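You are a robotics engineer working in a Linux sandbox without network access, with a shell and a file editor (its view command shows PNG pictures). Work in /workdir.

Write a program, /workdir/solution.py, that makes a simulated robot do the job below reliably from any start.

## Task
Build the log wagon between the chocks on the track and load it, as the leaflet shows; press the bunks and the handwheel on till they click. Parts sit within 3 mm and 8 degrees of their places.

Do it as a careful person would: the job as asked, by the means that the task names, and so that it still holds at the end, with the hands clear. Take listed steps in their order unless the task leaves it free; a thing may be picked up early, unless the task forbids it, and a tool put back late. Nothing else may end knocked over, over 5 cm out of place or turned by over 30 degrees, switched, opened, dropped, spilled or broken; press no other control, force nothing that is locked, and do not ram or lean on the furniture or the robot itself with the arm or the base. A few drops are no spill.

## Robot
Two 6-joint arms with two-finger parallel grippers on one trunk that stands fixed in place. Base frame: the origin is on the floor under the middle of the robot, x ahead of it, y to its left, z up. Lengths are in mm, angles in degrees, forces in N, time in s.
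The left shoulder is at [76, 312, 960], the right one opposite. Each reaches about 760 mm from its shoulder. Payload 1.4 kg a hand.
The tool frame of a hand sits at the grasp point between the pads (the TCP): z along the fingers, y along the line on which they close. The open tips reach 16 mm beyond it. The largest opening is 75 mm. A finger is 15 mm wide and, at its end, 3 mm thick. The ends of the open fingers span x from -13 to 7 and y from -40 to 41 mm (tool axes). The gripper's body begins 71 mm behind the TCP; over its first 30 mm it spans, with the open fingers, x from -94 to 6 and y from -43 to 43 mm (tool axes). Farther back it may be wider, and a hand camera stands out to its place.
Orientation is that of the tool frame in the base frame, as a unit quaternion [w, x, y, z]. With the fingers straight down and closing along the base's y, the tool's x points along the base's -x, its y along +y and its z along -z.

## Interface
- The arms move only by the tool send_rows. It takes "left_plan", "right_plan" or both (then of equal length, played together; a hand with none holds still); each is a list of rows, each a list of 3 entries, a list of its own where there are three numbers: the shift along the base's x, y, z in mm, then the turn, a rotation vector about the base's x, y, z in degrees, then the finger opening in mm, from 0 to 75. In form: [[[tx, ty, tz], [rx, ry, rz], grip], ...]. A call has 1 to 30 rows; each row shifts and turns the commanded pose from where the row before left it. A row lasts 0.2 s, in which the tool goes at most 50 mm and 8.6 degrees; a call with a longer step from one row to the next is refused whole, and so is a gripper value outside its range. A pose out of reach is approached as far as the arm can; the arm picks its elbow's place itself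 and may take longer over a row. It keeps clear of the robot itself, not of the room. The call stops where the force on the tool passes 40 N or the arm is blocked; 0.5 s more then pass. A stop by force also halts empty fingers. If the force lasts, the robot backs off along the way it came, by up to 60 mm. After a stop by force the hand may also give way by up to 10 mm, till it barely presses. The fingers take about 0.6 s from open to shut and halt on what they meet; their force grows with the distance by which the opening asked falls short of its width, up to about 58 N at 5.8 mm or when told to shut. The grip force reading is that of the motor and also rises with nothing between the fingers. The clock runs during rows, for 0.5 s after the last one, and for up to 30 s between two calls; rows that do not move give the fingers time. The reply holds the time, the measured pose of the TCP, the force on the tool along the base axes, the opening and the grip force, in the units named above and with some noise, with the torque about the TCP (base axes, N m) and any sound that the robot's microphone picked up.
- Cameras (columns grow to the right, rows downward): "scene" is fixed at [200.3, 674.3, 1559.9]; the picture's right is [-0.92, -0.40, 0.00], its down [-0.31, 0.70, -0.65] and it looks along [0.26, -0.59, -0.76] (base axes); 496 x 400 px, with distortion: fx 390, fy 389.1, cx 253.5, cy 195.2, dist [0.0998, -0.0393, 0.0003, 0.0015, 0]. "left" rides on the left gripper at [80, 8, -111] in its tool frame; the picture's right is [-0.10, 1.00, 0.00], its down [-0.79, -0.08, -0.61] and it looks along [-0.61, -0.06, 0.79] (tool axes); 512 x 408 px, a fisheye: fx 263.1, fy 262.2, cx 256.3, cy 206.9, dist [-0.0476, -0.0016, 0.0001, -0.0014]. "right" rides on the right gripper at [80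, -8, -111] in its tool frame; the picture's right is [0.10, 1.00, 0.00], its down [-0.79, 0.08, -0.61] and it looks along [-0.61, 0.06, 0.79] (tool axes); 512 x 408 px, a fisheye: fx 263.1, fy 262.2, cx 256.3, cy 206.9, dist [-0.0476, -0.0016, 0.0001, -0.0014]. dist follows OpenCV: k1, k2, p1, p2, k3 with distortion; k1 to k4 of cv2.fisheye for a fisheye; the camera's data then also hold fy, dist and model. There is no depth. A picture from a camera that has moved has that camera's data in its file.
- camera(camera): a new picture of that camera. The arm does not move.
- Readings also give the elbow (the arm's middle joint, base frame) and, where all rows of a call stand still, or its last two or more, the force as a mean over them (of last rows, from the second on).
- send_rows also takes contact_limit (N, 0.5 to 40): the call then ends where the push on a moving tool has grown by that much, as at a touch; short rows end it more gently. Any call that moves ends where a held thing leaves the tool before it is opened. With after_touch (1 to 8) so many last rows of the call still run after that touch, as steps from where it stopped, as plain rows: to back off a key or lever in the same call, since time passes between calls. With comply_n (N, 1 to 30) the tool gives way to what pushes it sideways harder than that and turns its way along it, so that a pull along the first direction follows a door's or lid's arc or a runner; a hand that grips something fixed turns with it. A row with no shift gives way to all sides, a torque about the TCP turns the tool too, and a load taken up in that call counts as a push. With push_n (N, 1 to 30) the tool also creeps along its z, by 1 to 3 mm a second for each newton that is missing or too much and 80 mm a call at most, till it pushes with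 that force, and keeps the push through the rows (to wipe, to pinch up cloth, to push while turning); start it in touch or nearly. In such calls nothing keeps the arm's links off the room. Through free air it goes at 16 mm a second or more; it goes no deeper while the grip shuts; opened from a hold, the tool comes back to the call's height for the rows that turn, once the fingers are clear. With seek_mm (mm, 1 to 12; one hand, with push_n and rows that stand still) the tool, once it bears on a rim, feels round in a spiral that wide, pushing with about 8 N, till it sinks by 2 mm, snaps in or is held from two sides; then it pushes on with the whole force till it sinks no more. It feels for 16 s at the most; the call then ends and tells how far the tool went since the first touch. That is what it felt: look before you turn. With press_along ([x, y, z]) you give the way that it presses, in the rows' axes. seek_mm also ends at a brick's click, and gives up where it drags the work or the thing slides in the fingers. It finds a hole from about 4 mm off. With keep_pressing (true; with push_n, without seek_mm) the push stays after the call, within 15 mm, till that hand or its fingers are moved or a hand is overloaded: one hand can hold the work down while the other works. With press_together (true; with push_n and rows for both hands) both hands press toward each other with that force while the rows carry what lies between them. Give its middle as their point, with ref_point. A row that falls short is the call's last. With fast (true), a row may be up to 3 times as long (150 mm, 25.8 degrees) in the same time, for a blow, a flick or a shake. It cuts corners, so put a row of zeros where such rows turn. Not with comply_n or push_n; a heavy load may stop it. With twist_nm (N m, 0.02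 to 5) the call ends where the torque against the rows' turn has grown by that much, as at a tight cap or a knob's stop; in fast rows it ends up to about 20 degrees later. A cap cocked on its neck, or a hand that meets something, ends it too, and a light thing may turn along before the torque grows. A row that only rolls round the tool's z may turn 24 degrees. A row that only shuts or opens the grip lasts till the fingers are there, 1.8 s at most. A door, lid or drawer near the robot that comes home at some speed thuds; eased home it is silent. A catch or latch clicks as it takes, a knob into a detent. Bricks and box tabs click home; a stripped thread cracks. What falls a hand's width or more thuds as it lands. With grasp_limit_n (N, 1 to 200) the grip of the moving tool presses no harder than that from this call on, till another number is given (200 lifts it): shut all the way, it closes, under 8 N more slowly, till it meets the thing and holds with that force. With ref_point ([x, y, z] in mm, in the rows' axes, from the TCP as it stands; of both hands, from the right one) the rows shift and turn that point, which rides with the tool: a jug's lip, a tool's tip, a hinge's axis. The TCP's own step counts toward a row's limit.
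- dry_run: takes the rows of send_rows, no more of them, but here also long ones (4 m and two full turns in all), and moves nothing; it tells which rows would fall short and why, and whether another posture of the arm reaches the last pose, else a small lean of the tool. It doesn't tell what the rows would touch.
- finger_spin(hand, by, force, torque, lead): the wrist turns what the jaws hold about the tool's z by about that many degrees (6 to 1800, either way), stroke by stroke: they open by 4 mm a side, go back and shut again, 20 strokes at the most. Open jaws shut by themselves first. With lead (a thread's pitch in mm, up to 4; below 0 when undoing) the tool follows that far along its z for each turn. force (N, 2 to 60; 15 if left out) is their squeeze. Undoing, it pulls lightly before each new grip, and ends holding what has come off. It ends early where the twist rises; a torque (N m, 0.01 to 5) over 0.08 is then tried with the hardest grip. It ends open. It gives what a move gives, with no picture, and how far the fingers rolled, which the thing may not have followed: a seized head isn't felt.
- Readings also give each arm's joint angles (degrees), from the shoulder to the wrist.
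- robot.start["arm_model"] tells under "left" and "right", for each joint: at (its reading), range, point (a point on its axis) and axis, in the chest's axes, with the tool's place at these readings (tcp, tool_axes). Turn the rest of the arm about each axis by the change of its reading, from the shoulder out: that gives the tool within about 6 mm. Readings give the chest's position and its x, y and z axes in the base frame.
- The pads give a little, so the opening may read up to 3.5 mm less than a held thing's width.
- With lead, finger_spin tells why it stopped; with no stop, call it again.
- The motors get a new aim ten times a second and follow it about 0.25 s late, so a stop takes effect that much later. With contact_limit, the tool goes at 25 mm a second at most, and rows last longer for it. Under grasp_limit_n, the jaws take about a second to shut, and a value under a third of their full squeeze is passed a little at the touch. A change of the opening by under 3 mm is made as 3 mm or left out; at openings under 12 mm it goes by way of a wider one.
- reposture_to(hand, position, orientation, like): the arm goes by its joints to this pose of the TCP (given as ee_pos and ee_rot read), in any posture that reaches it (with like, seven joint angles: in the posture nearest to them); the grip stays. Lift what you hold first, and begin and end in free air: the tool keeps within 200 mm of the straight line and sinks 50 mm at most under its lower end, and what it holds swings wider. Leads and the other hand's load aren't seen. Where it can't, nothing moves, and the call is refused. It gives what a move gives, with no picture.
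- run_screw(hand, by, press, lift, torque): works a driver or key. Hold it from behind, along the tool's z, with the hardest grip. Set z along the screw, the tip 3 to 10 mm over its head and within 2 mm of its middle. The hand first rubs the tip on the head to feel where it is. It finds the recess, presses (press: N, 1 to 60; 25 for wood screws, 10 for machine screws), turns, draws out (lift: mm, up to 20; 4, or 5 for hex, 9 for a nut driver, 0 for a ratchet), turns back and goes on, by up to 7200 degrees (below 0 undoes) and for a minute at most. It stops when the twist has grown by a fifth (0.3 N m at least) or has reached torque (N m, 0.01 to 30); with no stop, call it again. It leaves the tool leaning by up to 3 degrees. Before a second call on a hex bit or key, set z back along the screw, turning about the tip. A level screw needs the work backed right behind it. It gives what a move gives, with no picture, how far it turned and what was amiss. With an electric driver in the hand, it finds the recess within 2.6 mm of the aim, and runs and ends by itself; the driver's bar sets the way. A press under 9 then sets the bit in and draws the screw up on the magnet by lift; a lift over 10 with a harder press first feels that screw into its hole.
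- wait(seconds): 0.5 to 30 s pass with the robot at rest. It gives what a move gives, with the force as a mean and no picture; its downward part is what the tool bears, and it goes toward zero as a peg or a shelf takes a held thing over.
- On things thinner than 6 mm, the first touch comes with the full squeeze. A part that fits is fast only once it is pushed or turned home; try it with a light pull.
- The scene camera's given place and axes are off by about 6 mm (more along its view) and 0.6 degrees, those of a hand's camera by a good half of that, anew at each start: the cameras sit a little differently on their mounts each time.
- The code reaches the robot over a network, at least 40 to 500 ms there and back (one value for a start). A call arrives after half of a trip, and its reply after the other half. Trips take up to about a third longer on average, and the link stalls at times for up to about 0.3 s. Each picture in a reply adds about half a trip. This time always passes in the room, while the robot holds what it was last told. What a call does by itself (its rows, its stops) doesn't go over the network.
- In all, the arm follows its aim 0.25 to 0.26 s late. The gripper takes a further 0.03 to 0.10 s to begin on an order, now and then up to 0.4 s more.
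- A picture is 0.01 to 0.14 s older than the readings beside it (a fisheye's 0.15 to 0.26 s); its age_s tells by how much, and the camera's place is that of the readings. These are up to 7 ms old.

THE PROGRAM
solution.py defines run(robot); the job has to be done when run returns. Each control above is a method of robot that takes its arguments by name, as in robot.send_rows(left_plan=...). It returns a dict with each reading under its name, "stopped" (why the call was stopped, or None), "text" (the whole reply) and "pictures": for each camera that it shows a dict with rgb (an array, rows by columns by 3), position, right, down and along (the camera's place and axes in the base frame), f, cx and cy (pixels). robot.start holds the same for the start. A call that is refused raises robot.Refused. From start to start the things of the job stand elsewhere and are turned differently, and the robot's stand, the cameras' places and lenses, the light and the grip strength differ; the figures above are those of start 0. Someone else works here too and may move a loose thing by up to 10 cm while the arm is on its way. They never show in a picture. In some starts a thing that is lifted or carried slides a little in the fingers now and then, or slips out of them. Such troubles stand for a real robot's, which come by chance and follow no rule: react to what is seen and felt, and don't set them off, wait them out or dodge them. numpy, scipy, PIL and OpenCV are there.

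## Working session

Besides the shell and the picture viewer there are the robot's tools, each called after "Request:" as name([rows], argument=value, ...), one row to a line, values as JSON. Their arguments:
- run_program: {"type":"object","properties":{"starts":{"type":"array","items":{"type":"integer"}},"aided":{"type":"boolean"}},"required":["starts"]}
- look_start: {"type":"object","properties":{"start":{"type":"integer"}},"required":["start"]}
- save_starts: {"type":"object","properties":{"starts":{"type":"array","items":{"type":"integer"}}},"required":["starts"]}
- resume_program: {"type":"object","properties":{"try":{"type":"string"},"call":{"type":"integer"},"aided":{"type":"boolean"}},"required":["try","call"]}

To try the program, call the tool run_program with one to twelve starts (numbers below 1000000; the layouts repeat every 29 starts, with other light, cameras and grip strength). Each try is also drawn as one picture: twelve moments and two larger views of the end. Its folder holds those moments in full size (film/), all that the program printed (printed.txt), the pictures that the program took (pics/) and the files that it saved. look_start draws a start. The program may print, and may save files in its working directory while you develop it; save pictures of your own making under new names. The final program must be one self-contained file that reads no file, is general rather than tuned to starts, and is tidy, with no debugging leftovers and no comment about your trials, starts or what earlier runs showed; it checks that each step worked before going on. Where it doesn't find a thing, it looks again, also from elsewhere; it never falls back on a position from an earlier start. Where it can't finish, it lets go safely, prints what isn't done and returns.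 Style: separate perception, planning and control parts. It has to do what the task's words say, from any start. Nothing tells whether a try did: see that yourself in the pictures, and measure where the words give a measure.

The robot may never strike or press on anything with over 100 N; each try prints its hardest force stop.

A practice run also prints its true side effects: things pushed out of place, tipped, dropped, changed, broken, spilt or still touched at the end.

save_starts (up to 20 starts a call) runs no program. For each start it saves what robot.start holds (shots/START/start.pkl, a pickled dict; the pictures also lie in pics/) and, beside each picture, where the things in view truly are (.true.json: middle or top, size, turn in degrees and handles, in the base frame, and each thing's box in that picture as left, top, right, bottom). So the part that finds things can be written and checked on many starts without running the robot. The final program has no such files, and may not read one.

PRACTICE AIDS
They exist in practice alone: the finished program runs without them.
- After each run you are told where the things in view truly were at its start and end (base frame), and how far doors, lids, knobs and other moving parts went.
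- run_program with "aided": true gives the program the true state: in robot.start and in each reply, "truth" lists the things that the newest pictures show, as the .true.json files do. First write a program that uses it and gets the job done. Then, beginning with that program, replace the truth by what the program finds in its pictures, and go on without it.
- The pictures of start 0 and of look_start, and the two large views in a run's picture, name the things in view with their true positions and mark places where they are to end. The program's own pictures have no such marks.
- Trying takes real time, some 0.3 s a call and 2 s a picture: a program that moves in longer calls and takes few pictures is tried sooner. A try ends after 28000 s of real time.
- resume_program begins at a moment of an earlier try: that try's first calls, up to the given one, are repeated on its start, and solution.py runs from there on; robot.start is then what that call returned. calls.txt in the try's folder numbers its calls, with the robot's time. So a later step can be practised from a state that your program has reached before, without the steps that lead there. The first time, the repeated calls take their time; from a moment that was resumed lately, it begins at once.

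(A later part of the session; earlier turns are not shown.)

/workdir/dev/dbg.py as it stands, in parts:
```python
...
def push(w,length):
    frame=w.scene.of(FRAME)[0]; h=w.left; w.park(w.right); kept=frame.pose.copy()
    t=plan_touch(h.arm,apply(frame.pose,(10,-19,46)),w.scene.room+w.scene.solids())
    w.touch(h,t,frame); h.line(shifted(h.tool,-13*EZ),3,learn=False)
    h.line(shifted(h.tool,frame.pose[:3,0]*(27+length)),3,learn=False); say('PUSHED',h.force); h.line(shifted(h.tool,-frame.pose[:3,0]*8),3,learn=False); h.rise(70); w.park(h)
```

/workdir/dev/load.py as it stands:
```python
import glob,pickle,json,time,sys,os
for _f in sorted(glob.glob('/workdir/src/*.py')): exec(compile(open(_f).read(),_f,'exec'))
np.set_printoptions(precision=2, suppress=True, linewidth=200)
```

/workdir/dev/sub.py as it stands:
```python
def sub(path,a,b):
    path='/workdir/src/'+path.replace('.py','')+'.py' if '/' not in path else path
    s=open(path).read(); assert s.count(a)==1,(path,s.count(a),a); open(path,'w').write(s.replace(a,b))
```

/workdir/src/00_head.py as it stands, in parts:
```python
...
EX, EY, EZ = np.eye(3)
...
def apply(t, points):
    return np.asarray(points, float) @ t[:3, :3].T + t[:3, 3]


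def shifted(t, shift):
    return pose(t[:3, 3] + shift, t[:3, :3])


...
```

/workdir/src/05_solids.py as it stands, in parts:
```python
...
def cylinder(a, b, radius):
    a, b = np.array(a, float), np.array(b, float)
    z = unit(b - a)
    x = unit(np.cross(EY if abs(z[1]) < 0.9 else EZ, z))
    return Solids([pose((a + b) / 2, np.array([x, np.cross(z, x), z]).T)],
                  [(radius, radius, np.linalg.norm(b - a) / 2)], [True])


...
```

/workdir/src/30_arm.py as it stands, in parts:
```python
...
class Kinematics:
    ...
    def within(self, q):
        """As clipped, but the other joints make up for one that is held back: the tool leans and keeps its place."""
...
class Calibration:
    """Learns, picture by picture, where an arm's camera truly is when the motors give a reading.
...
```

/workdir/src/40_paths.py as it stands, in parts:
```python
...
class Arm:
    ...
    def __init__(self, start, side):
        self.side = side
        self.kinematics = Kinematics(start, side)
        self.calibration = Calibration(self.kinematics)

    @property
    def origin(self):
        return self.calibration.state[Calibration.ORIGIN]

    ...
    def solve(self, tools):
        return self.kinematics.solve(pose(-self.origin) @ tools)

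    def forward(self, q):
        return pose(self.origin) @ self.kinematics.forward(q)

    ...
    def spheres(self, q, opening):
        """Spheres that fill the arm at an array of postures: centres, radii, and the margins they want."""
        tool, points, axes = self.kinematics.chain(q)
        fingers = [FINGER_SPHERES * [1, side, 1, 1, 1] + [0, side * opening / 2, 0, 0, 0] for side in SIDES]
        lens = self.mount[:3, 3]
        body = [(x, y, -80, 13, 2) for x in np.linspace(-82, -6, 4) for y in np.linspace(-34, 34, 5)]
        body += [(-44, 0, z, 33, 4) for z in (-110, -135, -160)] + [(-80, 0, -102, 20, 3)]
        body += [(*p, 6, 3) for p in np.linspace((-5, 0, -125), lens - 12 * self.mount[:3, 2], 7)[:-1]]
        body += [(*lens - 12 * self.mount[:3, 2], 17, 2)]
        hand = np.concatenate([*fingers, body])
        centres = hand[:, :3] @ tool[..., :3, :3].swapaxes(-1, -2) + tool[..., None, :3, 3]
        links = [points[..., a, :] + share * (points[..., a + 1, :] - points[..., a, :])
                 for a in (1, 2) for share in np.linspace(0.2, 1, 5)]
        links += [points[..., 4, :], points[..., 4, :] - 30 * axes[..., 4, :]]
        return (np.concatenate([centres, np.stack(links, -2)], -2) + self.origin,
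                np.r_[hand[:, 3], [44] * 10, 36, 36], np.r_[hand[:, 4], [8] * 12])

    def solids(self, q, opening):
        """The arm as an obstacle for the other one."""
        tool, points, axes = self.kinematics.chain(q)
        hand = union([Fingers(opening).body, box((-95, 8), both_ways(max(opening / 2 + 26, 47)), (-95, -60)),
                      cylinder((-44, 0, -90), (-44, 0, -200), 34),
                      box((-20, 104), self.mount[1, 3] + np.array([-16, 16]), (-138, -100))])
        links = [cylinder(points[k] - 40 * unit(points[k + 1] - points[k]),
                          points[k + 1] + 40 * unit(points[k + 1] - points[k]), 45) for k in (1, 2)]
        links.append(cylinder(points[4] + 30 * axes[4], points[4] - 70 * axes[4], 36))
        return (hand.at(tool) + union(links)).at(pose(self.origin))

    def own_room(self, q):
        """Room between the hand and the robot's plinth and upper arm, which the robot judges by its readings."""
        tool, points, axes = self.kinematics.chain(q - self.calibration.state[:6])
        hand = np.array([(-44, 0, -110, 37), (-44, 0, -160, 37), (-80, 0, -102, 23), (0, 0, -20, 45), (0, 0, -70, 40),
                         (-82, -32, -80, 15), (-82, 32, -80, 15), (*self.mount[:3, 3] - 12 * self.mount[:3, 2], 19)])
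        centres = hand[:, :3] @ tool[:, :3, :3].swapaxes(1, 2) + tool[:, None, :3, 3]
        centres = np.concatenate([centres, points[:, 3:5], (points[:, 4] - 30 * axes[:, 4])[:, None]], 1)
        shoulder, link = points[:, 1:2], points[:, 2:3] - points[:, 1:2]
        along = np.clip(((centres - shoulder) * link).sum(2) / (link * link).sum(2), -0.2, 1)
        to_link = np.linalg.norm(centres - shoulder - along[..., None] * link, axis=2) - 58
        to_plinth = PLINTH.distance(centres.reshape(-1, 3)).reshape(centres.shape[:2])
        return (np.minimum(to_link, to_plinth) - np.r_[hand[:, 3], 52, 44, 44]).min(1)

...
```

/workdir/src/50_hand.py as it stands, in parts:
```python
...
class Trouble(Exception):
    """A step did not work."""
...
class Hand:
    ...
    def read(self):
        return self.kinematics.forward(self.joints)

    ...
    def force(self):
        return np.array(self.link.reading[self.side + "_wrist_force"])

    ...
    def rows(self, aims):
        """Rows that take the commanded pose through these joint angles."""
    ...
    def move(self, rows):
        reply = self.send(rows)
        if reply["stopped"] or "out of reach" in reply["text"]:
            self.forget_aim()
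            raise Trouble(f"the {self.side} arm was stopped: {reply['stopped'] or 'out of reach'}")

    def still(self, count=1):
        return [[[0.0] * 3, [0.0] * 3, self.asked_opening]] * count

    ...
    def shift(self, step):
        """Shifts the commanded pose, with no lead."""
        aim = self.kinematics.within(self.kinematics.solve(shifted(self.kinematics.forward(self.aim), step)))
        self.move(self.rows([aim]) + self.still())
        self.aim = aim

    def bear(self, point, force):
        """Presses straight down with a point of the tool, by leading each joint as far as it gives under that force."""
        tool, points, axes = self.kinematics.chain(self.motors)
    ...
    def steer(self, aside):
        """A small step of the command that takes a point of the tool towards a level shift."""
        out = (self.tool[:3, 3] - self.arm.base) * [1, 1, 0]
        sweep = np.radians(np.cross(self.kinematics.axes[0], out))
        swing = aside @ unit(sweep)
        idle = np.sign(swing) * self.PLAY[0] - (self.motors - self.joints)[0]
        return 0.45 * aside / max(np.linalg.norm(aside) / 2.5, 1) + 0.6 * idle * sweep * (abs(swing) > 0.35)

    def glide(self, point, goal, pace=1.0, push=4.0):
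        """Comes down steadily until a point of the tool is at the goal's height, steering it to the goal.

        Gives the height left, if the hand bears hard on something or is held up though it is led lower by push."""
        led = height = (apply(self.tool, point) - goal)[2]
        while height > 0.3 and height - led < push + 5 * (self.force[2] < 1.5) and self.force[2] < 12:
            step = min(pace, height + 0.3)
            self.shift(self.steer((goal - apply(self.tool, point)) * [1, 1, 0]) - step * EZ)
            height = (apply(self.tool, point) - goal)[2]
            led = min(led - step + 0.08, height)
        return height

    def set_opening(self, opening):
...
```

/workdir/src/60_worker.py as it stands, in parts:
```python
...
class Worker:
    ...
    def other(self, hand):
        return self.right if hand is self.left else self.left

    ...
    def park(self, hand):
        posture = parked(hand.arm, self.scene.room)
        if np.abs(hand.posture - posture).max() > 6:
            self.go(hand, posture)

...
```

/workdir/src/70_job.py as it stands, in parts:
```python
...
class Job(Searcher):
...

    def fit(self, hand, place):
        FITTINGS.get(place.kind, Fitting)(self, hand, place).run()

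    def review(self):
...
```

```bash
cd /workdir && cp -r src dev/src_bak11 && python3 - <<'P'
exec(open('/workdir/dev/sub.py').read())
sub('40_paths','''        self.calibration = Calibration(self.kinematics)

''','''        self.calibration = Calibration(self.kinematics)
        # The wrist's motor stands out along its axis, whose sense differs between the arms.
        self.outward = np.sign((self.kinematics.points[4] - self.kinematics.wrist) @ self.kinematics.axes[4])

''')
sub('40_paths','''points[..., 4, :] - 30 * axes[..., 4, :]]''','''points[..., 4, :] + 30 * self.outward * axes[..., 4, :]]''')
sub('40_paths','''cylinder(points[4] + 30 * axes[4], points[4] - 70 * axes[4], 36)''','''cylinder(*points[4] + np.outer((-30, 70), self.outward * axes[4]), 36)''')
sub('40_paths','''(points[:, 4] - 30 * axes[:, 4])[:, None]''','''(points[:, 4] + 30 * self.outward * axes[:, 4])[:, None]''')
sub('70_job','''    def fit(self, hand, place):
''','''    def fit(self, hand, place):
        self.park(self.other(hand))
''')
sub('50_hand','''        """Shifts the commanded pose, with no lead."""
        aim = self.kinematics.within(self.kinematics.solve(shifted(self.kinematics.forward(self.aim), step)))
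        self.move(self.rows([aim]) + self.still())
        self.aim = aim
''','''        """Shifts the commanded pose, with no lead."""
        aim = self.kinematics.within(self.kinematics.solve(shifted(self.kinematics.forward(self.aim), step)))
        self.move(self.rows([aim]) + self.still())
        self.aim = aim
        if "leant on" in self.link.reading["text"]:
            raise Trouble(f"the {self.side} arm leans on something")
''')
sub('50_hand','''        Gives the height left, if the hand bears hard on something or is held up though it is led lower by push."""
        led = height = (apply(self.tool, point) - goal)[2]
        while height > 0.3 and height - led < push + 5 * (self.force[2] < 1.5) and self.force[2] < 12:
            step = min(pace, height + 0.3)
            self.shift(self.steer((goal - apply(self.tool, point)) * [1, 1, 0]) - step * EZ)
            height = (apply(self.tool, point) - goal)[2]
            led = min(led - step + 0.08, height)
        return height
''','''        Gives the height left, if the hand bears hard on something, is pushed aside, or stays up though led lower by push."""
        *aside, height = apply(self.tool, point) - goal
        led, leeway = height, np.hypot(*aside) + 3.5
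        while height > 0.3 and np.hypot(*aside) < leeway and self.force[2] < 12:
            step = min(pace, height + 0.3)
            self.shift(self.steer(-np.r_[aside, 0]) - step * EZ)
            *aside, height = apply(self.tool, point) - goal
            led = min(led - step + 0.08, height)
            if height - led >= push + 5 * (self.force[2] < 1.5):
                break
        return height
''')
P
cat >> dev/dbg.py <<'P'
_restore8=restore
def restore(robot,path):
    w=_restore8(robot,path)
    for h in w.hands: k=h.kinematics; h.arm.outward=np.sign((k.points[4]-k.wrist)@k.axes[4])
    return w
P
dev/mk.sh dev/dbg.py; python3 dev/unused.py | tail; cat dev/simall.sh dev/simsum.sh; sed -n 1,80p dev/sim.py; nproc
```

```text
3373 solution.py
never loaded: ['__add__', '__len__', '_']
outline unused args ['eye'] locals []
default never overridden Fingers hide margin
default never overridden None painted halo
default never overridden None edging count
default never overridden None best_views count
default never overridden Scene free_spots count
long lines []
Counter({110: 107, 120: 55, 130: 3})
#!/bin/bash
cd /workdir; export OMP_NUM_THREADS=1 OPENBLAS_NUM_THREADS=1
cat ${1:-/tmp/cps.txt} | xargs -P2 -I{} bash -c 'n=$(echo {} | sed -E "s/.*start([0-9]+).*/\1/"); timeout 400 python dev/sim.py {} > /tmp/sim/$n.txt 2>&1'
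for f in $(ls /tmp/sim/*.txt | sort -V); do echo "== $(basename $f) $(tail -1 $f | cut -c1-80) stages $(grep -c 'stage \[' $f)"; grep -E "^(!!|PRINT|PLAN drag)" $f | uniq -c | cut -c1-110 | head -6; done
# offline dry run of the job with perfect hands:  python dev/sim.py RUNDIR/cp.pkl [v]
exec(open('/workdir/dev/off.py').read())
VERB='v' in sys.argv[2:]
LINES=[]
def say(*a):
    s=' '.join(str(x) for x in a)
    if VERB or s.startswith(('PLAN','PRINT','!!')) or 'PLAN squeeze' in s: builtins.print(s[:190],flush=True)
def print(*a): say('PRINT',*a)
def put(hand,q):
    t=hand.kinematics.forward(q); r=hand.link.reading
    r[hand.side+'_ee_pos']=t[:3,3]; x,y,z,w_=Rotation.from_matrix(t[:3,:3]).as_quat(); r[hand.side+'_ee_rot']=[w_,x,y,z]
    hand.last_joints=np.array(q); hand.aim=np.array(q); DBG.n+=1
def follow(self,path,learn=True):
    sp=self.kinematics.spare(np.array(path)).min()
    if sp<-5: say('!! spare %.1f'%sp,self.side)
    put(self,path[-1])
Hand.follow=follow
def glide(self,point,goal,pace=1,push=4):
    self.line(shifted(self.tool,goal-apply(self.tool,point))); return 0.
Hand.glide=glide
def bear(self,point,force):
    if force:
        tool,points,axes=self.kinematics.chain(self.motors); q=self.motors-30*self.GIVE*np.cross(axes,apply(tool,point)-points)[:,2]/1000
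        if np.abs(self.kinematics.within(q)-q).max()>1: say('!! strain clipped',self.side,(q-self.kinematics.within(q)).round())
        self.link.clicks+=1
Hand.bear=bear; Hand.feel_in=lambda s:None
def set_opening(self,opening):
    self.asked_opening=float(opening); self.link.reading[self.side+'_opening']=opening if opening else getattr(DBG,'width',0); DBG.width=0; return self.opening
Hand.set_opening=set_opening
_take=Worker.grasp
def take(self,hand,thing,hold,*a):
    hand.set_opening(hold.opening); so=hand.set_opening
    def s2(o,force=None):
        if o==0: DBG.width=hold.grip.width-1.5
        return so(o)
    hand.set_opening=s2
    try: return _take(self,hand,thing,hold,*a)
    finally: del hand.set_opening
Worker.grasp=take
Worker.look=lambda s,*a,**k: []
_face=Worker.face
def face(self,hand,*a,**k):
    r=_face(self,hand,*a,**k)
    if not r: say('!! no view for',hand.side)
    return r
Worker.face=face
_plan_path=plan_path
def plan_path(*a,**k):
    t0=time.process_time(); r=_plan_path(*a,**k)
    if time.process_time()-t0>4: say('!! slow path %.0fs'%(time.process_time()-t0),r is not None)
    return r
Job.work_on=_work_on
RNG=np.random.default_rng(int(os.environ.get('SEED',0)))
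def look(self,hands,spreads=None,expected=None):
    for t,sp in (spreads or {}).items():
        if sp is PUSHED: t.pose=nudged(t.pose,np.r_[RNG.normal(size=2)*2,0,0,0,RNG.normal()*0.2])
    return []
Worker.look=look
def search(self,kind,lost=None):
    if lost is None: raise SystemExit('LACKS '+kind.name)
    return lost.pose
Job.search=search
def load(path):
    w=restore(None,path)
    if not hasattr(w.scene,'wall'): w.scene.wall=w.scene.of(TRACK)[0].pose[1,3]-617; w.scene.headroom=0
    return w
if __name__=='__main__' and len(sys.argv)>1:
    w=load(sys.argv[1]); t0=time.process_time()
    if not w.places: w.places=wagon_places(w.scene.of(TRACK)[0])
    _t=Job.break_off; DBG.tr=0
    def bo(self):
        DBG.tr+=1
        if DBG.tr>3: raise SystemExit('GIVE UP')
        _t(self)
    Job.break_off=bo
    w.fill(); Job.break_off=_t; w.finish()
    builtins.print('DONE' if all(p.done for p in w.places) else 'NOT DONE','%.0fs'%(time.process_time()-t0))
2
```

```bash
cd /workdir && rm -f /tmp/sim/*.txt; mkdir -p /tmp/sim; for r in runs/074_start* runs/076_start*; do ls $r/cp_*.pkl | head -1; done > /tmp/cps.txt; wc -l /tmp/cps.txt; sed -n 1,20p dev/off.py; time dev/simall.sh; dev/simsum.sh
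```

```text
24 /tmp/cps.txt
exec(open('/workdir/dev/data.py').read())
exec(open('/workdir/dev/dbg.py').read())
sys.tracebacklimit=6
print=builtins.print
def say(*a): builtins.print(*a)
def checkpoint(w,name): pass
real	0m8.778s
user	0m16.031s
sys	0m1.184s
bash: dev/simsum.sh: Permission denied
```

```bash
cd /workdir && tail -8 /tmp/sim/230.txt | cut -c1-200; cat dev/data.py | head -20
```

```text
PLAN left wheelset [306.65 -66.38 768.  ] left cost 0.6 take [-0.22 -0.39 -0.9 ] 22 put [ 0.42 -0.   -0.91] 14 stage None 0.3s
Traceback (most recent call last):
  File "<string>", line 194, in plan_path
  File "<string>", line 194, in plan_path
  File "<string>", line 194, in plan_path
  [Previous line repeated 3 more times]
RecursionError: maximum recursion depth exceeded
exec(open('/workdir/dev/load.py').read())
def load_views(path):
    D=pickle.load(open(path,'rb')); V=[]; lens={}
    for i,d in enumerate(D['views']):
        if d['side'] not in lens: lens[d['side']]=Lens(d['picture'])
        v=View(d['picture'],lens[d['side']],d['opening']); v.pose,v.covariance,v.share,v.mount=d['pose'],d['cov'],d['share'],d['mount']; v.side=d['side']; v.tag=d['tag']; v.i=i; V.append(v)
    return D,V
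def upright(v,scale=1.0,gamma=0.8,text=None,dots=()):
    im=v.rgb[:,:,::-1]; im=(255*(im/255.)**gamma).astype(np.uint8)
    im=cv2.resize(cv2.rotate(im,cv2.ROTATE_180),None,fx=scale,fy=scale,interpolation=cv2.INTER_AREA if scale<1 else cv2.INTER_CUBIC)
    for px,col in dots:
        for q in ([511,407]-px+.5)*scale-.5: cv2.circle(im,tuple(np.round(q*16).astype(int)),12,col,-1,cv2.LINE_AA,4)
    cv2.putText(im,str(v.i) if text is None else text,(5,18),0,0.6,(0,255,255),2); return im
def crop(v,centre,half=48,sc=4,gamma=0.7,dots=(),text=None):
    u=np.round(v.project(centre)).astype(int)
    im=cv2.warpAffine(v.rgb[:,:,::-1],np.array([[-sc,0,sc*(u[0]+half)],[0,-sc,sc*(u[1]+half)]],float),(2*half*sc,2*half*sc),flags=cv2.INTER_CUBIC)
    im=(255*(im/255.)**gamma).astype(np.uint8)
    for px,col in dots:
        for q in (u+half-px)*sc: cv2.circle(im,tuple(np.round(q*16).astype(int)),14,col,-1,cv2.LINE_AA,4)
    cv2.putText(im,str(v.i) if text is None else text,(5,18),0,0.55,(0,255,255),2); return im
```

```bash
cd /workdir && sed -i 's/_plan_path/_plan_path2/g' dev/sim.py && chmod +x dev/simsum.sh && time dev/simall.sh; dev/simsum.sh
```

```text
Still running in the background as job /tmp/bash_jobs.1000/3ff3e9f29a49 (pid 24135).
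```

```bash
cat /tmp/bash_jobs.1000/3ff3e9f29a49/stdout | cut -c1-130 | head -90
```

```text
== 152.txt DONE 40s stages 4
== 164.txt DONE 40s stages 4
== 174.txt DONE 42s stages 5
== 177.txt DONE 42s stages 3
== 181.txt DONE 67s stages 5
== 184.txt DONE 48s stages 5
== 185.txt DONE 48s stages 2
== 193.txt DONE 46s stages 4
== 197.txt DONE 60s stages 2
== 198.txt DONE 53s stages 3
== 210.txt DONE 50s stages 5
== 222.txt DONE 49s stages 4
== 230.txt DONE 76s stages 2
== 231.txt DONE 54s stages 2
== 233.txt DONE 52s stages 1
== 234.txt DONE 32s stages 2
== 236.txt DONE 63s stages 1
== 237.txt DONE 50s stages 3
== 238.txt DONE 37s stages 3
== 240.txt DONE 45s stages 2
== 241.txt DONE 36s stages 1
== 244.txt DONE 38s stages 2
== 245.txt DONE 44s stages 4
== 246.txt DONE 48s stages 4
```

Request:
run_program(starts=[247,248,249,250,251,252,253,254,255,256,257,258])

```text
start 247: the program ran to its end; ended at 1381 s after 941 calls; force stops 0; side effects: none; picture: runs/077_start247/film.png
truly, at the start (base frame, mm): wheelset middle [289.0, -5.0, 764.0], turned -138.0 degrees; wheelset middle [363.0, -111.0, 768.0], turned -90.0 degrees; wagon frame middle [418.0, 469.0, 785.0], turned -3.0 degrees; knuckle coupler middle [446.0, 380.0, 756.0], turned -93.0 degrees; knuckle coupler middle [519.0, 392.0, 756.0], turned 172.0 degrees; stake middle [292.0, 387.0, 783.0], turned -93.0 degrees; stake middle [329.0, 385.0, 783.0], turned -93.0 degrees; stake middle [366.0, 383.0, 783.0], turned -93.0 degrees; stake middle [403.0, 381.0, 783.0], turned -93.0 degrees; log middle [559.0, -125.0, 765.0], turned -90.0 degrees; log middle [503.0, -125.0, 765.0], turned -90.0 degrees; log middle [447.0, -125.0, 765.0], turned -90.0 degrees; log bunk middle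 [363.0, -165.0, 757.0], turned -90.0 degrees; log bunk middle [339.0, -245.0, 756.0], turned -22.0 degrees; brake handwheel middle [726.0, 409.0, 748.0], turned 170.0 degrees; wagon frame board middle [416.0, 429.0, 752.0], turned -93.0 degrees
truly, at the end (base frame, mm): wheelset middle [485.0, 202.0, 784.0], turned -89.0 degrees; wheelset middle [486.0, 98.0, 784.0], turned -89.0 degrees; wagon frame middle [485.0, 150.0, 810.0], turned -89.0 degrees; knuckle coupler middle [488.0, 24.0, 803.0], turned -89.0 degrees; knuckle coupler middle [483.0, 276.0, 803.0], turned 91.0 degrees; stake middle [449.0, 201.0, 850.0], turned -50.0 degrees; stake middle [521.0, 98.0, 850.0], turned -142.0 degrees; stake middle [451.0, 97.0, 850.0], turned 180.0 degrees; stake middle [519.0, 202.0, 850.0], turned -138.0 degrees; log middle [486.0, 150.0, 870.0], turned -89.0 degrees; log middle [471.0, 149.0, 845.0], turned -89.0 degrees; log middle [501.0, 151.0, 845.0], turned -89.0 degrees; log bunk middle [486.0, 98.0, 823.0], turned -89.0 degrees; log bunk middle [484.0, 202.0, 823.0], turned 91.0 degrees; brake handwheel middle [461.0, 51.0, 845.0], turned -163.0 degrees; wagon frame board middle [417.0, 429.0, 752.0], turned -93.0 degrees
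The wagon is built and loaded.
calls 941 cpu 205

start 248: the program ran to its end; ended at 1582 s after 967 calls; force stops 0; side effects: none; picture: runs/077_start248/film.png
truly, at the start (base frame, mm): wheelset middle [320.0, -204.0, 764.0], turned 95.0 degrees; wheelset middle [319.0, -279.0, 764.0], turned 80.0 degrees; wagon frame middle [424.0, 309.0, 785.0], turned 7.0 degrees; knuckle coupler middle [466.0, 226.0, 756.0], turned -83.0 degrees; knuckle coupler middle [657.0, 303.0, 748.0], turned -95.0 degrees; stake middle [314.0, 207.0, 783.0], turned -83.0 degrees; stake middle [350.0, 211.0, 783.0], turned -83.0 degrees; stake middle [387.0, 216.0, 783.0], turned -83.0 degrees; stake middle [424.0, 220.0, 783.0], turned -83.0 degrees; log middle [567.0, -304.0, 765.0], turned -92.0 degrees; log middle [511.0, -302.0, 765.0], turned -92.0 degrees; log middle [455.0, -300.0, 765.0], turned -92.0 degrees; log bunk middle [385.0, -365.0, 757.0], turned -174.0 degrees; log bunk middle [308.0, -391.0, 757.0], turned 52.0 degrees; brake handwheel middle [604.0, 217.0, 748.0], turned -137.0 degrees; wagon frame board middle [429.0, 269.0, 752.0], turned -83.0 degrees
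truly, at the end (base frame, mm): wheelset middle [485.0, 52.0, 784.0], turned 90.0 degrees; wheelset middle [486.0, -52.0, 784.0], turned 90.0 degrees; wagon frame middle [486.0, 0.0, 810.0], turned -90.0 degrees; knuckle coupler middle [486.0, 126.0, 803.0], turned 90.0 degrees; knuckle coupler middle [487.0, -126.0, 803.0], turned -90.0 degrees; stake middle [451.0, -52.0, 850.0], turned -59.0 degrees; stake middle [522.0, -52.0, 850.0], turned -169.0 degrees; stake middle [451.0, 51.0, 850.0], turned -102.0 degrees; stake middle [521.0, 52.0, 850.0], turned -66.0 degrees; log middle [486.0, -1.0, 870.0], turned -90.0 degrees; log middle [502.0, -1.0, 845.0], turned -90.0 degrees; log middle [470.0, -1.0, 845.0], turned 90.0 degrees; log bunk middle [486.0, 52.0, 823.0], turned -89.0 degrees; log bunk middle [487.0, -52.0, 823.0], turned 90.0 degrees; brake handwheel middle [461.0, -98.0, 845.0], turned -167.0 degrees; wheel and log board middle [453.0, -300.0, 748.0], turned -92.0 degrees
The wagon is built and loaded.
calls 967 cpu 210

start 249: the program ran to its end; ended at 1617 s after 980 calls; force stops 0; side effects: none; picture: runs/077_start249/film.png
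truly, at the start (base frame, mm): wheelset middle [297.0, -167.0, 764.0], turned -55.0 degrees; wheelset middle [315.0, -246.0, 764.0], turned -92.0 degrees; wagon frame middle [414.0, 368.0, 785.0], turned 3.0 degrees; knuckle coupler middle [356.0, 249.0, 756.0], turned -168.0 degrees; knuckle coupler middle [611.0, 233.0, 748.0], turned -71.0 degrees; stake middle [297.0, 274.0, 783.0], turned -87.0 degrees; stake middle [334.0, 276.0, 783.0], turned -87.0 degrees; stake middle [371.0, 277.0, 783.0], turned -87.0 degrees; stake middle [408.0, 279.0, 783.0], turned -87.0 degrees; log middle [566.0, -253.0, 765.0], turned -91.0 degrees; log middle [510.0, -251.0, 765.0], turned -91.0 degrees; log middle [454.0, -250.0, 765.0], turned -91.0 degrees; log bunk middle [368.0, -288.0, 757.0], turned -91.0 degrees; log bunk middle [367.0, -336.0, 757.0], turned -91.0 degrees; brake handwheel middle [692.0, 291.0, 748.0], turned -79.0 degrees; chocked track middle [485.0, 50.0, 758.0], turned -90.0 degrees
truly, at the end (base frame, mm): wheelset middle [486.0, -2.0, 784.0], turned -90.0 degrees; wagon frame middle [486.0, 50.0, 810.0], turned -90.0 degrees; knuckle coupler middle [486.0, -76.0, 803.0], turned -90.0 degrees; knuckle coupler middle [486.0, 175.0, 803.0], turned 90.0 degrees; stake middle [521.0, 102.0, 850.0], turned -121.0 degrees; stake middle [451.0, 101.0, 850.0], turned 89.0 degrees; stake middle [450.0, -2.0, 850.0], turned 147.0 degrees; stake middle [522.0, -2.0, 850.0], turned -53.0 degrees; log middle [486.0, 48.0, 870.0], turned -90.0 degrees; log middle [470.0, 49.0, 845.0], turned -91.0 degrees; log middle [502.0, 49.0, 845.0], turned -90.0 degrees; log bunk middle [486.0, -2.0, 823.0], turned -89.0 degrees; log bunk middle [486.0, 102.0, 823.0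], turned -90.0 degrees; brake handwheel middle [460.0, -48.0, 845.0], turned -107.0 degrees; wagon frame board middle [417.0, 328.0, 752.0], turned -87.0 degrees; yellow duster middle [554.0, -463.0, 765.0], its own corners [[538.0, -499.0, 743.0], [430.0, -480.0, 747.0], [512.0, -467.0, 794.0], [672.0, -499.0, 744.0]], 27% lying open
The wagon is built and loaded.
calls 980 cpu 227

start 250: the program ran to its end; ended at 1918 s after 995 calls; force stops 0; side effects: none; picture: runs/077_start250/film.png
truly, at the start (base frame, mm): wheelset middle [390.0, -72.0, 764.0], turned 178.0 degrees; wheelset middle [309.0, -293.0, 764.0], turned -33.0 degrees; wagon frame middle [429.0, 407.0, 785.0], turned -4.0 degrees; knuckle coupler middle [473.0, 332.0, 756.0], turned 136.0 degrees; knuckle coupler middle [641.0, 333.0, 748.0], turned -178.0 degrees; stake middle [301.0, 328.0, 783.0], turned -94.0 degrees; stake middle [338.0, 325.0, 783.0], turned -94.0 degrees; stake middle [375.0, 323.0, 783.0], turned -94.0 degrees; stake middle [412.0, 320.0, 783.0], turned -94.0 degrees; log middle [559.0, -175.0, 765.0], turned -90.0 degrees; log middle [503.0, -175.0, 765.0], turned -90.0 degrees; log middle [447.0, -175.0, 765.0], turned -90.0 degrees; log bunk middle [336.0, -207.0, 757.0], turned -94.0 degrees; log bunk middle [288.0, -140.0, 753.0], turned 3.0 degrees; brake handwheel middle [537.0, 272.0, 756.0], turned 179.0 degrees; chocked track middle [485.0, 100.0, 758.0], turned -90.0 degrees
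truly, at the end (base frame, mm): wheelset middle [485.0, 152.0, 784.0], turned -90.0 degrees; wheelset middle [486.0, 48.0, 784.0], turned 90.0 degrees; wagon frame middle [486.0, 100.0, 810.0], turned -90.0 degrees; knuckle coupler middle [486.0, 226.0, 803.0], turned 90.0 degrees; knuckle coupler middle [486.0, -26.0, 803.0], turned -90.0 degrees; stake middle [522.0, 48.0, 850.0], turned -17.0 degrees; stake middle [451.0, 152.0, 850.0], turned -171.0 degrees; stake middle [523.0, 152.0, 850.0], turned -165.0 degrees; stake middle [451.0, 48.0, 850.0], turned -136.0 degrees; log middle [487.0, 99.0, 869.0], turned -90.0 degrees; log middle [470.0, 100.0, 845.0], turned -90.0 degrees; log middle [503.0, 99.0, 845.0], turned -90.0 degrees; log bunk middle [486.0, 152.0, 823.0], turned -90.0 degrees; log bunk middle [486.0, 48.0, 823.0], turned 89.0 degrees; brake handwheel middle [460.0, 2.0, 845.0], turned 179.0 degrees; wagon frame board middle [427.0, 367.0, 752.0], turned -94.0 degrees
The wagon is built and loaded.
calls 995 cpu 220

start 251: the program ran to its end; ended at 1833 s after 1101 calls; force stops 0; side effects: none; picture: runs/077_start251/film.png
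truly, at the start (base frame, mm): wheelset middle [421.0, -128.0, 764.0], turned 0.0 degrees; wheelset middle [458.0, -215.0, 768.0], turned -89.0 degrees; wagon frame middle [560.0, 365.0, 785.0], turned 2.0 degrees; knuckle coupler middle [586.0, 270.0, 756.0], turned 93.0 degrees; knuckle coupler middle [638.0, 292.0, 756.0], turned -86.0 degrees; stake middle [441.0, 273.0, 783.0], turned -88.0 degrees; stake middle [478.0, 274.0, 783.0], turned -88.0 degrees; stake middle [515.0, 275.0, 783.0], turned -88.0 degrees; stake middle [552.0, 276.0, 783.0], turned -88.0 degrees; log middle [654.0, -226.0, 765.0], turned -89.0 degrees; log middle [598.0, -227.0, 765.0], turned -89.0 degrees; log middle [542.0, -228.0, 765.0], turned -89.0 degrees; log bunk middle [459.0, -269.0, 757.0], turned -89.0 degrees; log bunk middle [416.0, -355.0, 755.0], turned 169.0 degrees; brake handwheel middle [679.0, 220.0, 748.0], turned 70.0 degrees; wheel and log board middle [540.0, -228.0, 748.0], turned -89.0 degrees
truly, at the end (base frame, mm): wheelset middle [585.0, 102.0, 784.0], turned 90.0 degrees; wheelset middle [586.0, -2.0, 784.0], turned -90.0 degrees; wagon frame middle [586.0, 50.0, 810.0], turned -90.0 degrees; knuckle coupler middle [586.0, 176.0, 803.0], turned 90.0 degrees; knuckle coupler middle [586.0, -76.0, 803.0], turned -90.0 degrees; stake middle [550.0, -1.0, 850.0], turned -102.0 degrees; stake middle [622.0, -2.0, 850.0], turned -110.0 degrees; stake middle [621.0, 102.0, 850.0], turned -32.0 degrees; stake middle [550.0, 102.0, 850.0], turned -123.0 degrees; log middle [586.0, 51.0, 869.0], turned 90.0 degrees; log middle [569.0, 50.0, 845.0], turned 90.0 degrees; log middle [602.0, 50.0, 845.0], turned -90.0 degrees; log bunk middle [586.0, -2.0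, 823.0], turned -91.0 degrees; log bunk middle [586.0, 102.0, 823.0], turned 90.0 degrees; brake handwheel middle [561.0, -48.0, 845.0], turned 56.0 degrees; wagon frame board middle [562.0, 325.0, 752.0], turned -88.0 degrees
The wagon is built and loaded.
calls 1101 cpu 243

start 252: the program ran to its end; ended at 1444 s after 935 calls; force stops 0; side effects: none; picture: runs/077_start252/film.png
truly, at the start (base frame, mm): wheelset middle [356.0, -157.0, 768.0], turned -89.0 degrees; wheelset middle [357.0, -219.0, 768.0], turned -89.0 degrees; wagon frame middle [446.0, 364.0, 785.0], turned -3.0 degrees; knuckle coupler middle [478.0, 248.0, 756.0], turned 77.0 degrees; knuckle coupler middle [520.0, 273.0, 756.0], turned -93.0 degrees; stake middle [320.0, 283.0, 783.0], turned -93.0 degrees; stake middle [357.0, 281.0, 783.0], turned -93.0 degrees; stake middle [394.0, 279.0, 783.0], turned -93.0 degrees; stake middle [431.0, 277.0, 783.0], turned -93.0 degrees; log middle [553.0, -229.0, 765.0], turned -89.0 degrees; log middle [497.0, -230.0, 765.0], turned -89.0 degrees; log middle [441.0, -231.0, 765.0], turned -89.0 degrees; log bunk middle [356.0, -285.0, 757.0], turned -86.0 degrees; log bunk middle [297.0, -351.0, 753.0], turned -136.0 degrees; brake handwheel middle [736.0, 314.0, 748.0], turned -64.0 degrees; wheel and log board middle [439.0, -232.0, 748.0], turned -89.0 degrees
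truly, at the end (base frame, mm): wheelset middle [485.0, -2.0, 784.0], turned -89.0 degrees; wagon frame middle [485.0, 50.0, 810.0], turned -89.0 degrees; knuckle coupler middle [483.0, 176.0, 803.0], turned 91.0 degrees; knuckle coupler middle [487.0, -76.0, 803.0], turned -89.0 degrees; stake middle [451.0, -2.0, 850.0], turned -42.0 degrees; stake middle [521.0, -2.0, 850.0], turned -116.0 degrees; stake middle [449.0, 102.0, 850.0], turned 172.0 degrees; stake middle [520.0, 103.0, 850.0], turned -139.0 degrees; log middle [485.0, 49.0, 871.0], turned -89.0 degrees; log middle [470.0, 49.0, 845.0], turned -89.0 degrees; log middle [500.0, 50.0, 845.0], turned -89.0 degrees; log bunk middle [484.0, 102.0, 823.0], turned -89.0 degrees; log bunk middle [486.0, -2.0, 823.0], turned -90.0 degrees; brake handwheel middle [461.0, -48.0, 845.0], turned -163.0 degrees; wagon frame board middle [445.0, 324.0, 752.0], turned -93.0 degrees; yellow duster middle [554.0, -463.0, 765.0], its own corners [[538.0, -499.0, 743.0], [430.0, -480.0, 747.0], [512.0, -467.0, 794.0], [672.0, -499.0, 744.0]], 27% lying open
The wagon is built and loaded.
calls 935 cpu 215

start 253: the program ran to its end; ended at 1919 s after 1104 calls; force stops 0; side effects: none; picture: runs/077_start253/film.png
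truly, at the start (base frame, mm): wheelset middle [372.0, -42.0, 768.0], turned -56.0 degrees; wheelset middle [413.0, -127.0, 768.0], turned -91.0 degrees; wagon frame middle [465.0, 461.0, 785.0], turned 9.0 degrees; knuckle coupler middle [512.0, 368.0, 756.0], turned 142.0 degrees; knuckle coupler middle [722.0, 426.0, 748.0], turned -154.0 degrees; stake middle [359.0, 354.0, 783.0], turned -81.0 degrees; stake middle [396.0, 360.0, 783.0], turned -81.0 degrees; stake middle [432.0, 366.0, 783.0], turned -81.0 degrees; stake middle [469.0, 372.0, 783.0], turned -81.0 degrees; log middle [609.0, -144.0, 765.0], turned -91.0 degrees; log middle [553.0, -143.0, 765.0], turned -91.0 degrees; log middle [497.0, -142.0, 765.0], turned -91.0 degrees; log bunk middle [412.0, -181.0, 757.0], turned -91.0 degrees; log bunk middle [431.0, -247.0, 757.0], turned 83.0 degrees; brake handwheel middle [698.0, 482.0, 748.0], turned 137.0 degrees; wagon frame board middle [472.0, 421.0, 752.0], turned -81.0 degrees
truly, at the end (base frame, mm): wheelset middle [536.0, 202.0, 784.0], turned 90.0 degrees; wheelset middle [536.0, 98.0, 784.0], turned -90.0 degrees; wagon frame middle [537.0, 149.0, 810.0], turned -90.0 degrees; knuckle coupler middle [537.0, 275.0, 803.0], turned 90.0 degrees; knuckle coupler middle [537.0, 24.0, 803.0], turned -90.0 degrees; stake middle [502.0, 201.0, 850.0], turned -172.0 degrees; stake middle [572.0, 202.0, 850.0], turned -52.0 degrees; stake middle [501.0, 98.0, 850.0], turned -70.0 degrees; stake middle [572.0, 97.0, 850.0], turned -61.0 degrees; log middle [553.0, 150.0, 845.0], turned -90.0 degrees; log middle [523.0, 150.0, 845.0], turned -90.0 degrees; log middle [538.0, 149.0, 870.0], turned -90.0 degrees; log bunk middle [537.0, 97.0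, 823.0], turned -91.0 degrees; log bunk middle [537.0, 201.0, 823.0], turned 90.0 degrees; brake handwheel middle [511.0, 51.0, 845.0], turned 62.0 degrees; wagon frame board middle [472.0, 421.0, 752.0], turned -81.0 degrees
The wagon is built and loaded.
calls 1104 cpu 234

start 254: the program ran to its end; ended at 1878 s after 1258 calls; force stops 0; side effects: none; picture: runs/077_start254/film.png
truly, at the start (base frame, mm): wheelset middle [347.0, -14.0, 764.0], turned 155.0 degrees; wheelset middle [393.0, -112.0, 768.0], turned -92.0 degrees; wagon frame middle [498.0, 467.0, 785.0], turned 4.0 degrees; knuckle coupler middle [539.0, 371.0, 756.0], turned 71.0 degrees; knuckle coupler middle [605.0, 317.0, 748.0], turned -16.0 degrees; stake middle [382.0, 371.0, 783.0], turned -86.0 degrees; stake middle [419.0, 373.0, 783.0], turned -86.0 degrees; stake middle [456.0, 376.0, 783.0], turned -86.0 degrees; stake middle [493.0, 378.0, 783.0], turned -86.0 degrees; log middle [589.0, -134.0, 765.0], turned -92.0 degrees; log middle [533.0, -132.0, 765.0], turned -92.0 degrees; log middle [477.0, -130.0, 765.0], turned -92.0 degrees; log bunk middle [391.0, -166.0, 757.0], turned -92.0 degrees; log bunk middle [362.0, -243.0, 756.0], turned -26.0 degrees; brake handwheel middle [796.0, 385.0, 748.0], turned -2.0 degrees; chocked track middle [535.0, 150.0, 758.0], turned -90.0 degrees
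truly, at the end (base frame, mm): wheelset middle [535.0, 202.0, 784.0], turned -90.0 degrees; wheelset middle [536.0, 98.0, 784.0], turned -90.0 degrees; wagon frame middle [536.0, 150.0, 810.0], turned -90.0 degrees; knuckle coupler middle [536.0, 276.0, 803.0], turned 90.0 degrees; knuckle coupler middle [537.0, 25.0, 803.0], turned -90.0 degrees; stake middle [571.0, 99.0, 850.0], turned -117.0 degrees; stake middle [501.0, 202.0, 850.0], turned 129.0 degrees; stake middle [571.0, 203.0, 850.0], turned 126.0 degrees; stake middle [501.0, 98.0, 850.0], turned -66.0 degrees; log middle [536.0, 150.0, 871.0], turned -91.0 degrees; log middle [521.0, 150.0, 845.0], turned -91.0 degrees; log middle [551.0, 152.0, 845.0], turned -91.0 degrees; log bunk middle [536.0, 98.0, 823.0], turned -89.0 degrees; log bunk middle [536.0, 202.0, 823.0], turned -89.0 degrees; brake handwheel middle [511.0, 52.0, 845.0], turned 88.0 degrees; wagon frame board middle [501.0, 427.0, 752.0], turned -86.0 degrees
The wagon is built and loaded.
calls 1258 cpu 262

start 255: the program ran to its end; ended at 2071 s after 1250 calls; force stops 0; side effects: none; picture: runs/077_start255/film.png
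truly, at the start (base frame, mm): wheelset middle [414.0, -152.0, 760.0], turned 99.0 degrees; wheelset middle [463.0, -261.0, 768.0], turned -90.0 degrees; wagon frame middle [530.0, 302.0, 785.0], turned -1.0 degrees; knuckle coupler middle [525.0, 182.0, 756.0], turned -23.0 degrees; knuckle coupler middle [788.0, 208.0, 748.0], turned 149.0 degrees; stake middle [406.0, 217.0, 783.0], turned -91.0 degrees; stake middle [443.0, 216.0, 783.0], turned -91.0 degrees; stake middle [480.0, 215.0, 783.0], turned -91.0 degrees; stake middle [517.0, 214.0, 783.0], turned -91.0 degrees; log middle [659.0, -275.0, 765.0], turned -90.0 degrees; log middle [603.0, -275.0, 765.0], turned -90.0 degrees; log middle [547.0, -275.0, 765.0], turned -90.0 degrees; log bunk middle [463.0, -315.0, 757.0], turned -90.0 degrees; log bunk middle [488.0, -390.0, 756.0], turned 16.0 degrees; brake handwheel middle [669.0, 206.0, 756.0], turned -97.0 degrees; wagon frame board middle [529.0, 262.0, 752.0], turned -91.0 degrees
truly, at the end (base frame, mm): wheelset middle [585.0, 52.0, 784.0], turned 90.0 degrees; wheelset middle [586.0, -52.0, 784.0], turned -90.0 degrees; wagon frame middle [586.0, 0.0, 810.0], turned -90.0 degrees; knuckle coupler middle [585.0, 126.0, 803.0], turned 90.0 degrees; knuckle coupler middle [588.0, -125.0, 803.0], turned -90.0 degrees; stake middle [623.0, -51.0, 850.0], turned -135.0 degrees; stake middle [550.0, -52.0, 850.0], turned -96.0 degrees; stake middle [550.0, 51.0, 850.0], turned -144.0 degrees; stake middle [623.0, 53.0, 850.0], turned -76.0 degrees; log middle [586.0, 0.0, 869.0], turned -90.0 degrees; log middle [569.0, 0.0, 845.0], turned 90.0 degrees; log middle [603.0, 1.0, 845.0], turned -90.0 degrees; log bunk middle [586.0, 52.0, 823.0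], turned -89.0 degrees; log bunk middle [587.0, -52.0, 823.0], turned 90.0 degrees; brake handwheel middle [561.0, -98.0, 845.0], turned 180.0 degrees; wagon frame board middle [531.0, 262.0, 752.0], turned -91.0 degrees
The wagon is built and loaded.
calls 1250 cpu 285

start 256: the program ran to its end; ended at 2140 s after 1337 calls; force stops 0; side effects: none; picture: runs/077_start256/film.png
truly, at the start (base frame, mm): wheelset middle [417.0, -25.0, 764.0], turned -129.0 degrees; wheelset middle [447.0, -132.0, 768.0], turned -86.0 degrees; wagon frame middle [526.0, 453.0, 785.0], turned 0.0 degrees; knuckle coupler middle [557.0, 365.0, 756.0], turned -90.0 degrees; knuckle coupler middle [776.0, 391.0, 748.0], turned -51.0 degrees; stake middle [403.0, 366.0, 783.0], turned -90.0 degrees; stake middle [440.0, 365.0, 783.0], turned -90.0 degrees; stake middle [477.0, 365.0, 783.0], turned -90.0 degrees; stake middle [514.0, 365.0, 783.0], turned -90.0 degrees; log middle [644.0, -132.0, 765.0], turned -86.0 degrees; log middle [588.0, -136.0, 765.0], turned -86.0 degrees; log middle [532.0, -140.0, 765.0], turned -86.0 degrees; log bunk middle [451.0, -186.0, 757.0], turned -86.0 degrees; log bunk middle [454.0, -234.0, 757.0], turned -86.0 degrees; brake handwheel middle [702.0, 370.0, 748.0], turned -144.0 degrees; wheel and log board middle [530.0, -140.0, 748.0], turned -86.0 degrees
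truly, at the end (base frame, mm): wheelset middle [586.0, 202.0, 784.0], turned 90.0 degrees; wheelset middle [586.0, 98.0, 784.0], turned -90.0 degrees; wagon frame middle [586.0, 150.0, 810.0], turned -90.0 degrees; knuckle coupler middle [587.0, 276.0, 803.0], turned 90.0 degrees; knuckle coupler middle [586.0, 24.0, 803.0], turned -90.0 degrees; stake middle [551.0, 202.0, 850.0], turned 38.0 degrees; stake middle [622.0, 202.0, 850.0], turned -179.0 degrees; stake middle [621.0, 97.0, 850.0], turned -173.0 degrees; stake middle [551.0, 99.0, 850.0], turned -151.0 degrees; log middle [585.0, 149.0, 871.0], turned 89.0 degrees; log middle [571.0, 149.0, 845.0], turned -91.0 degrees; log middle [600.0, 151.0, 845.0], turned -91.0 degrees; log bunk middle [586.0, 98.0, 823.0], turned 89.0 degrees; log bunk middle [587.0, 202.0, 823.0], turned 90.0 degrees; brake handwheel middle [560.0, 52.0, 845.0], turned -134.0 degrees; wagon frame board middle [526.0, 413.0, 752.0], turned -90.0 degrees
The wagon is built and loaded.
calls 1337 cpu 327

start 257: the program ran to its end; ended at 1776 s after 1102 calls; force stops 0; side effects: none; picture: runs/077_start257/film.png
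truly, at the start (base frame, mm): wheelset middle [383.0, -74.0, 768.0], turned 99.0 degrees; wheelset middle [375.0, -123.0, 768.0], turned 79.0 degrees; wagon frame middle [495.0, 405.0, 785.0], turned 0.0 degrees; knuckle coupler middle [527.0, 318.0, 756.0], turned -90.0 degrees; knuckle coupler middle [667.0, 395.0, 748.0], turned -156.0 degrees; stake middle [373.0, 317.0, 783.0], turned -90.0 degrees; stake middle [410.0, 317.0, 783.0], turned -90.0 degrees; stake middle [447.0, 317.0, 783.0], turned -90.0 degrees; stake middle [484.0, 317.0, 783.0], turned -90.0 degrees; log middle [590.0, -209.0, 765.0], turned -99.0 degrees; log middle [535.0, -200.0, 765.0], turned -99.0 degrees; log middle [479.0, -191.0, 765.0], turned -99.0 degrees; log bunk middle [390.0, -218.0, 757.0], turned -99.0 degrees; log bunk middle [398.0, -291.0, 757.0], turned -35.0 degrees; brake handwheel middle [574.0, 268.0, 748.0], turned 108.0 degrees; wheel and log board middle [477.0, -191.0, 748.0], turned -99.0 degrees
truly, at the end (base frame, mm): wheelset middle [536.0, 152.0, 784.0], turned 90.0 degrees; wheelset middle [536.0, 48.0, 784.0], turned 90.0 degrees; wagon frame middle [536.0, 100.0, 810.0], turned -90.0 degrees; knuckle coupler middle [535.0, 226.0, 803.0], turned 90.0 degrees; knuckle coupler middle [537.0, -26.0, 803.0], turned -90.0 degrees; stake middle [573.0, 152.0, 850.0], turned -140.0 degrees; stake middle [573.0, 48.0, 850.0], turned -139.0 degrees; stake middle [501.0, 48.0, 850.0], turned -179.0 degrees; stake middle [501.0, 152.0, 850.0], turned -89.0 degrees; log middle [538.0, 98.0, 870.0], turned -90.0 degrees; log middle [523.0, 101.0, 845.0], turned -90.0 degrees; log middle [554.0, 100.0, 845.0], turned -90.0 degrees; log bunk middle [537.0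, 48.0, 823.0], turned -90.0 degrees; log bunk middle [536.0, 152.0, 823.0], turned 90.0 degrees; brake handwheel middle [511.0, 2.0, 845.0], turned -141.0 degrees; wagon frame board middle [496.0, 364.0, 752.0], turned -90.0 degrees
The wagon is built and loaded.
calls 1102 cpu 271

start 258: the program ran to its end; ended at 1534 s after 924 calls; force stops 0; side effects: none; picture: runs/077_start258/film.png
truly, at the start (base frame, mm): wheelset middle [289.0, -186.0, 768.0], turned -127.0 degrees; wheelset middle [313.0, -261.0, 768.0], turned -90.0 degrees; wagon frame middle [386.0, 319.0, 785.0], turned 2.0 degrees; knuckle coupler middle [420.0, 233.0, 756.0], turned -88.0 degrees; knuckle coupler middle [539.0, 226.0, 754.0], turned -22.0 degrees; stake middle [266.0, 227.0, 783.0], turned -88.0 degrees; stake middle [303.0, 228.0, 783.0], turned -88.0 degrees; stake middle [340.0, 230.0, 783.0], turned -88.0 degrees; stake middle [377.0, 231.0, 783.0], turned -88.0 degrees; log middle [509.0, -275.0, 765.0], turned -90.0 degrees; log middle [453.0, -275.0, 765.0], turned -90.0 degrees; log middle [397.0, -275.0, 765.0], turned -90.0 degrees; log bunk middle [329.0, -379.0, 757.0], turned -4.0 degrees; log bunk middle [239.0, -386.0, 751.0], turned -173.0 degrees; brake handwheel middle [592.0, 203.0, 748.0], turned -94.0 degrees; chocked track middle [435.0, 0.0, 758.0], turned -90.0 degrees
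truly, at the end (base frame, mm): wheelset middle [436.0, -52.0, 784.0], turned -90.0 degrees; wheelset middle [436.0, 52.0, 784.0], turned -90.0 degrees; wagon frame middle [436.0, 0.0, 810.0], turned -90.0 degrees; knuckle coupler middle [436.0, 125.0, 803.0], turned 90.0 degrees; knuckle coupler middle [436.0, -126.0, 803.0], turned -90.0 degrees; stake middle [471.0, -52.0, 850.0], turned -45.0 degrees; stake middle [401.0, -53.0, 850.0], turned -90.0 degrees; stake middle [401.0, 52.0, 850.0], turned -82.0 degrees; stake middle [471.0, 51.0, 850.0], turned -15.0 degrees; log middle [450.0, 0.0, 845.0], turned -90.0 degrees; log middle [435.0, 0.0, 871.0], turned -90.0 degrees; log middle [420.0, -1.0, 845.0], turned -90.0 degrees; log bunk middle [436.0, 52.0, 823.0], turned 90.0 degrees; log bunk middle [436.0, -52.0, 823.0], turned -90.0 degrees; brake handwheel middle [410.0, -98.0, 845.0], turned -115.0 degrees; wheel and log board middle [395.0, -275.0, 748.0], turned -90.0 degrees
The wagon is built and loaded.
calls 924 cpu 225
```

```bash
cd /workdir && for r in runs/077_start*; do echo "== $r maxF $(grep -h FORCE $r/log.txt | awk '{print $5}' | sort -n | tail -1)"; grep -hE "PRINT|CLIP|met something|Traceback|leant|would meet|thud|pop" $r/log.txt | grep -vE "PRINT (calls|The wagon)" | cut -c1-150 | head -10; done; grep -hE ">>" runs/077*/log.txt | sed -E 's/^\[[0-9]+ [0-9]+s\] +>> //; s/[0-9.]+/N/g' | cut -c1-130 | sort | uniq -c | sort -rn | head
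```

```text
== runs/077_start247 maxF 
[356 92s] PRINT left bunk: the bunk is not where it was
== runs/077_start248 maxF 8
== runs/077_start249 maxF 
[608 151s] PRINT far stake of the right bunk: the frame is not where it was
== runs/077_start250 maxF 8
[107 44s] PRINT right wheelset: the wheelset is not where it was
== runs/077_start251 maxF 9
[163 54s] PRINT frame: the left arm was stopped: stopped in row 7 (left hand): the held thing left the tool; the commanded pose is now the measured on
[184 61s] PRINT frame: the left arm was stopped: stopped in row 8 (left hand): the held thing left the tool; the commanded pose is now the measured on
[341 109s] PRINT right coupler: the coupler is not where it was
[341 110s]    CLIP left [0.  0.  0.4 0.  0.  0. ]
== runs/077_start252 maxF 9
== runs/077_start253 maxF 9
[495 120s] PRINT handwheel: the handwheel is not where it was
[866 185s] PRINT far log: the log is not where it was
[1024 219s]    >> send_rows {} stopped in row 23 (right hand): the held thing left the tool; the commanded pose is now the measured one right joints a
[1024 219s] PRINT top log: the right arm was stopped: stopped in row 23 (right hand): the held thing left the tool; the commanded pose is now the meas
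== runs/077_start254 maxF 9
[1144 239s] PRINT top log: the right arm was stopped: stopped in row 5 (right hand): the held thing left the tool; the commanded pose is now the measu
== runs/077_start255 maxF 10
[73 37s] PRINT left wheelset: the left arm was stopped: stopped in row 5 (left hand): the held thing left the tool; the commanded pose is now the meas
[859 199s] PRINT near stake of the right bunk: the near stake of the right bunk can't be put in with this grip
[859 199s] PRINT near stake of the right bunk: the near stake of the right bunk can't be put in with this grip
[1216 277s] PRINT last look: the stake is not where it was
== runs/077_start256 maxF 9
[61 48s] PRINT left wheelset: the wheelset is not where it was
== runs/077_start257 maxF 8
[528 168s]    CLIP left [0.  0.  1.6 0.  0.  0. ]
[530 169s]    CLIP left [0.  0.  2.2 0.  0.  0. ]
[583 178s] PRINT handwheel: the left arm does not reach there
[585 178s] PRINT handwheel: the handwheel can't be put in with this grip
== runs/077_start258 maxF 10
[426 125s]    CLIP right [0.  0.  0.  0.  0.  2.6]
     25 send_rows {} None right joints allow a turn about the tool's z of: [N, -N] / heard: snap
      9 send_rows {} None left joints allow a turn about the tool's z of: [N, -N] / heard: snap
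      8 send_rows {'push_n': N, 'press_along': [N, N, -N], 'seek_mm': N} stopped in row N (right hand): it sank and bears again, or is hel
      3 send_rows {} stopped in row N (left hand): the held thing left the tool; the commanded pose is now the measured one left joints al
      2 send_rows {} stopped in row N (right hand): the held thing left the tool; the commanded pose is now the measured one right joints 
      1 send_rows {'push_n': N, 'press_along': [N, N, -N], 'seek_mm': N} stopped in row N (left hand): it sank and bears again, or is held
```

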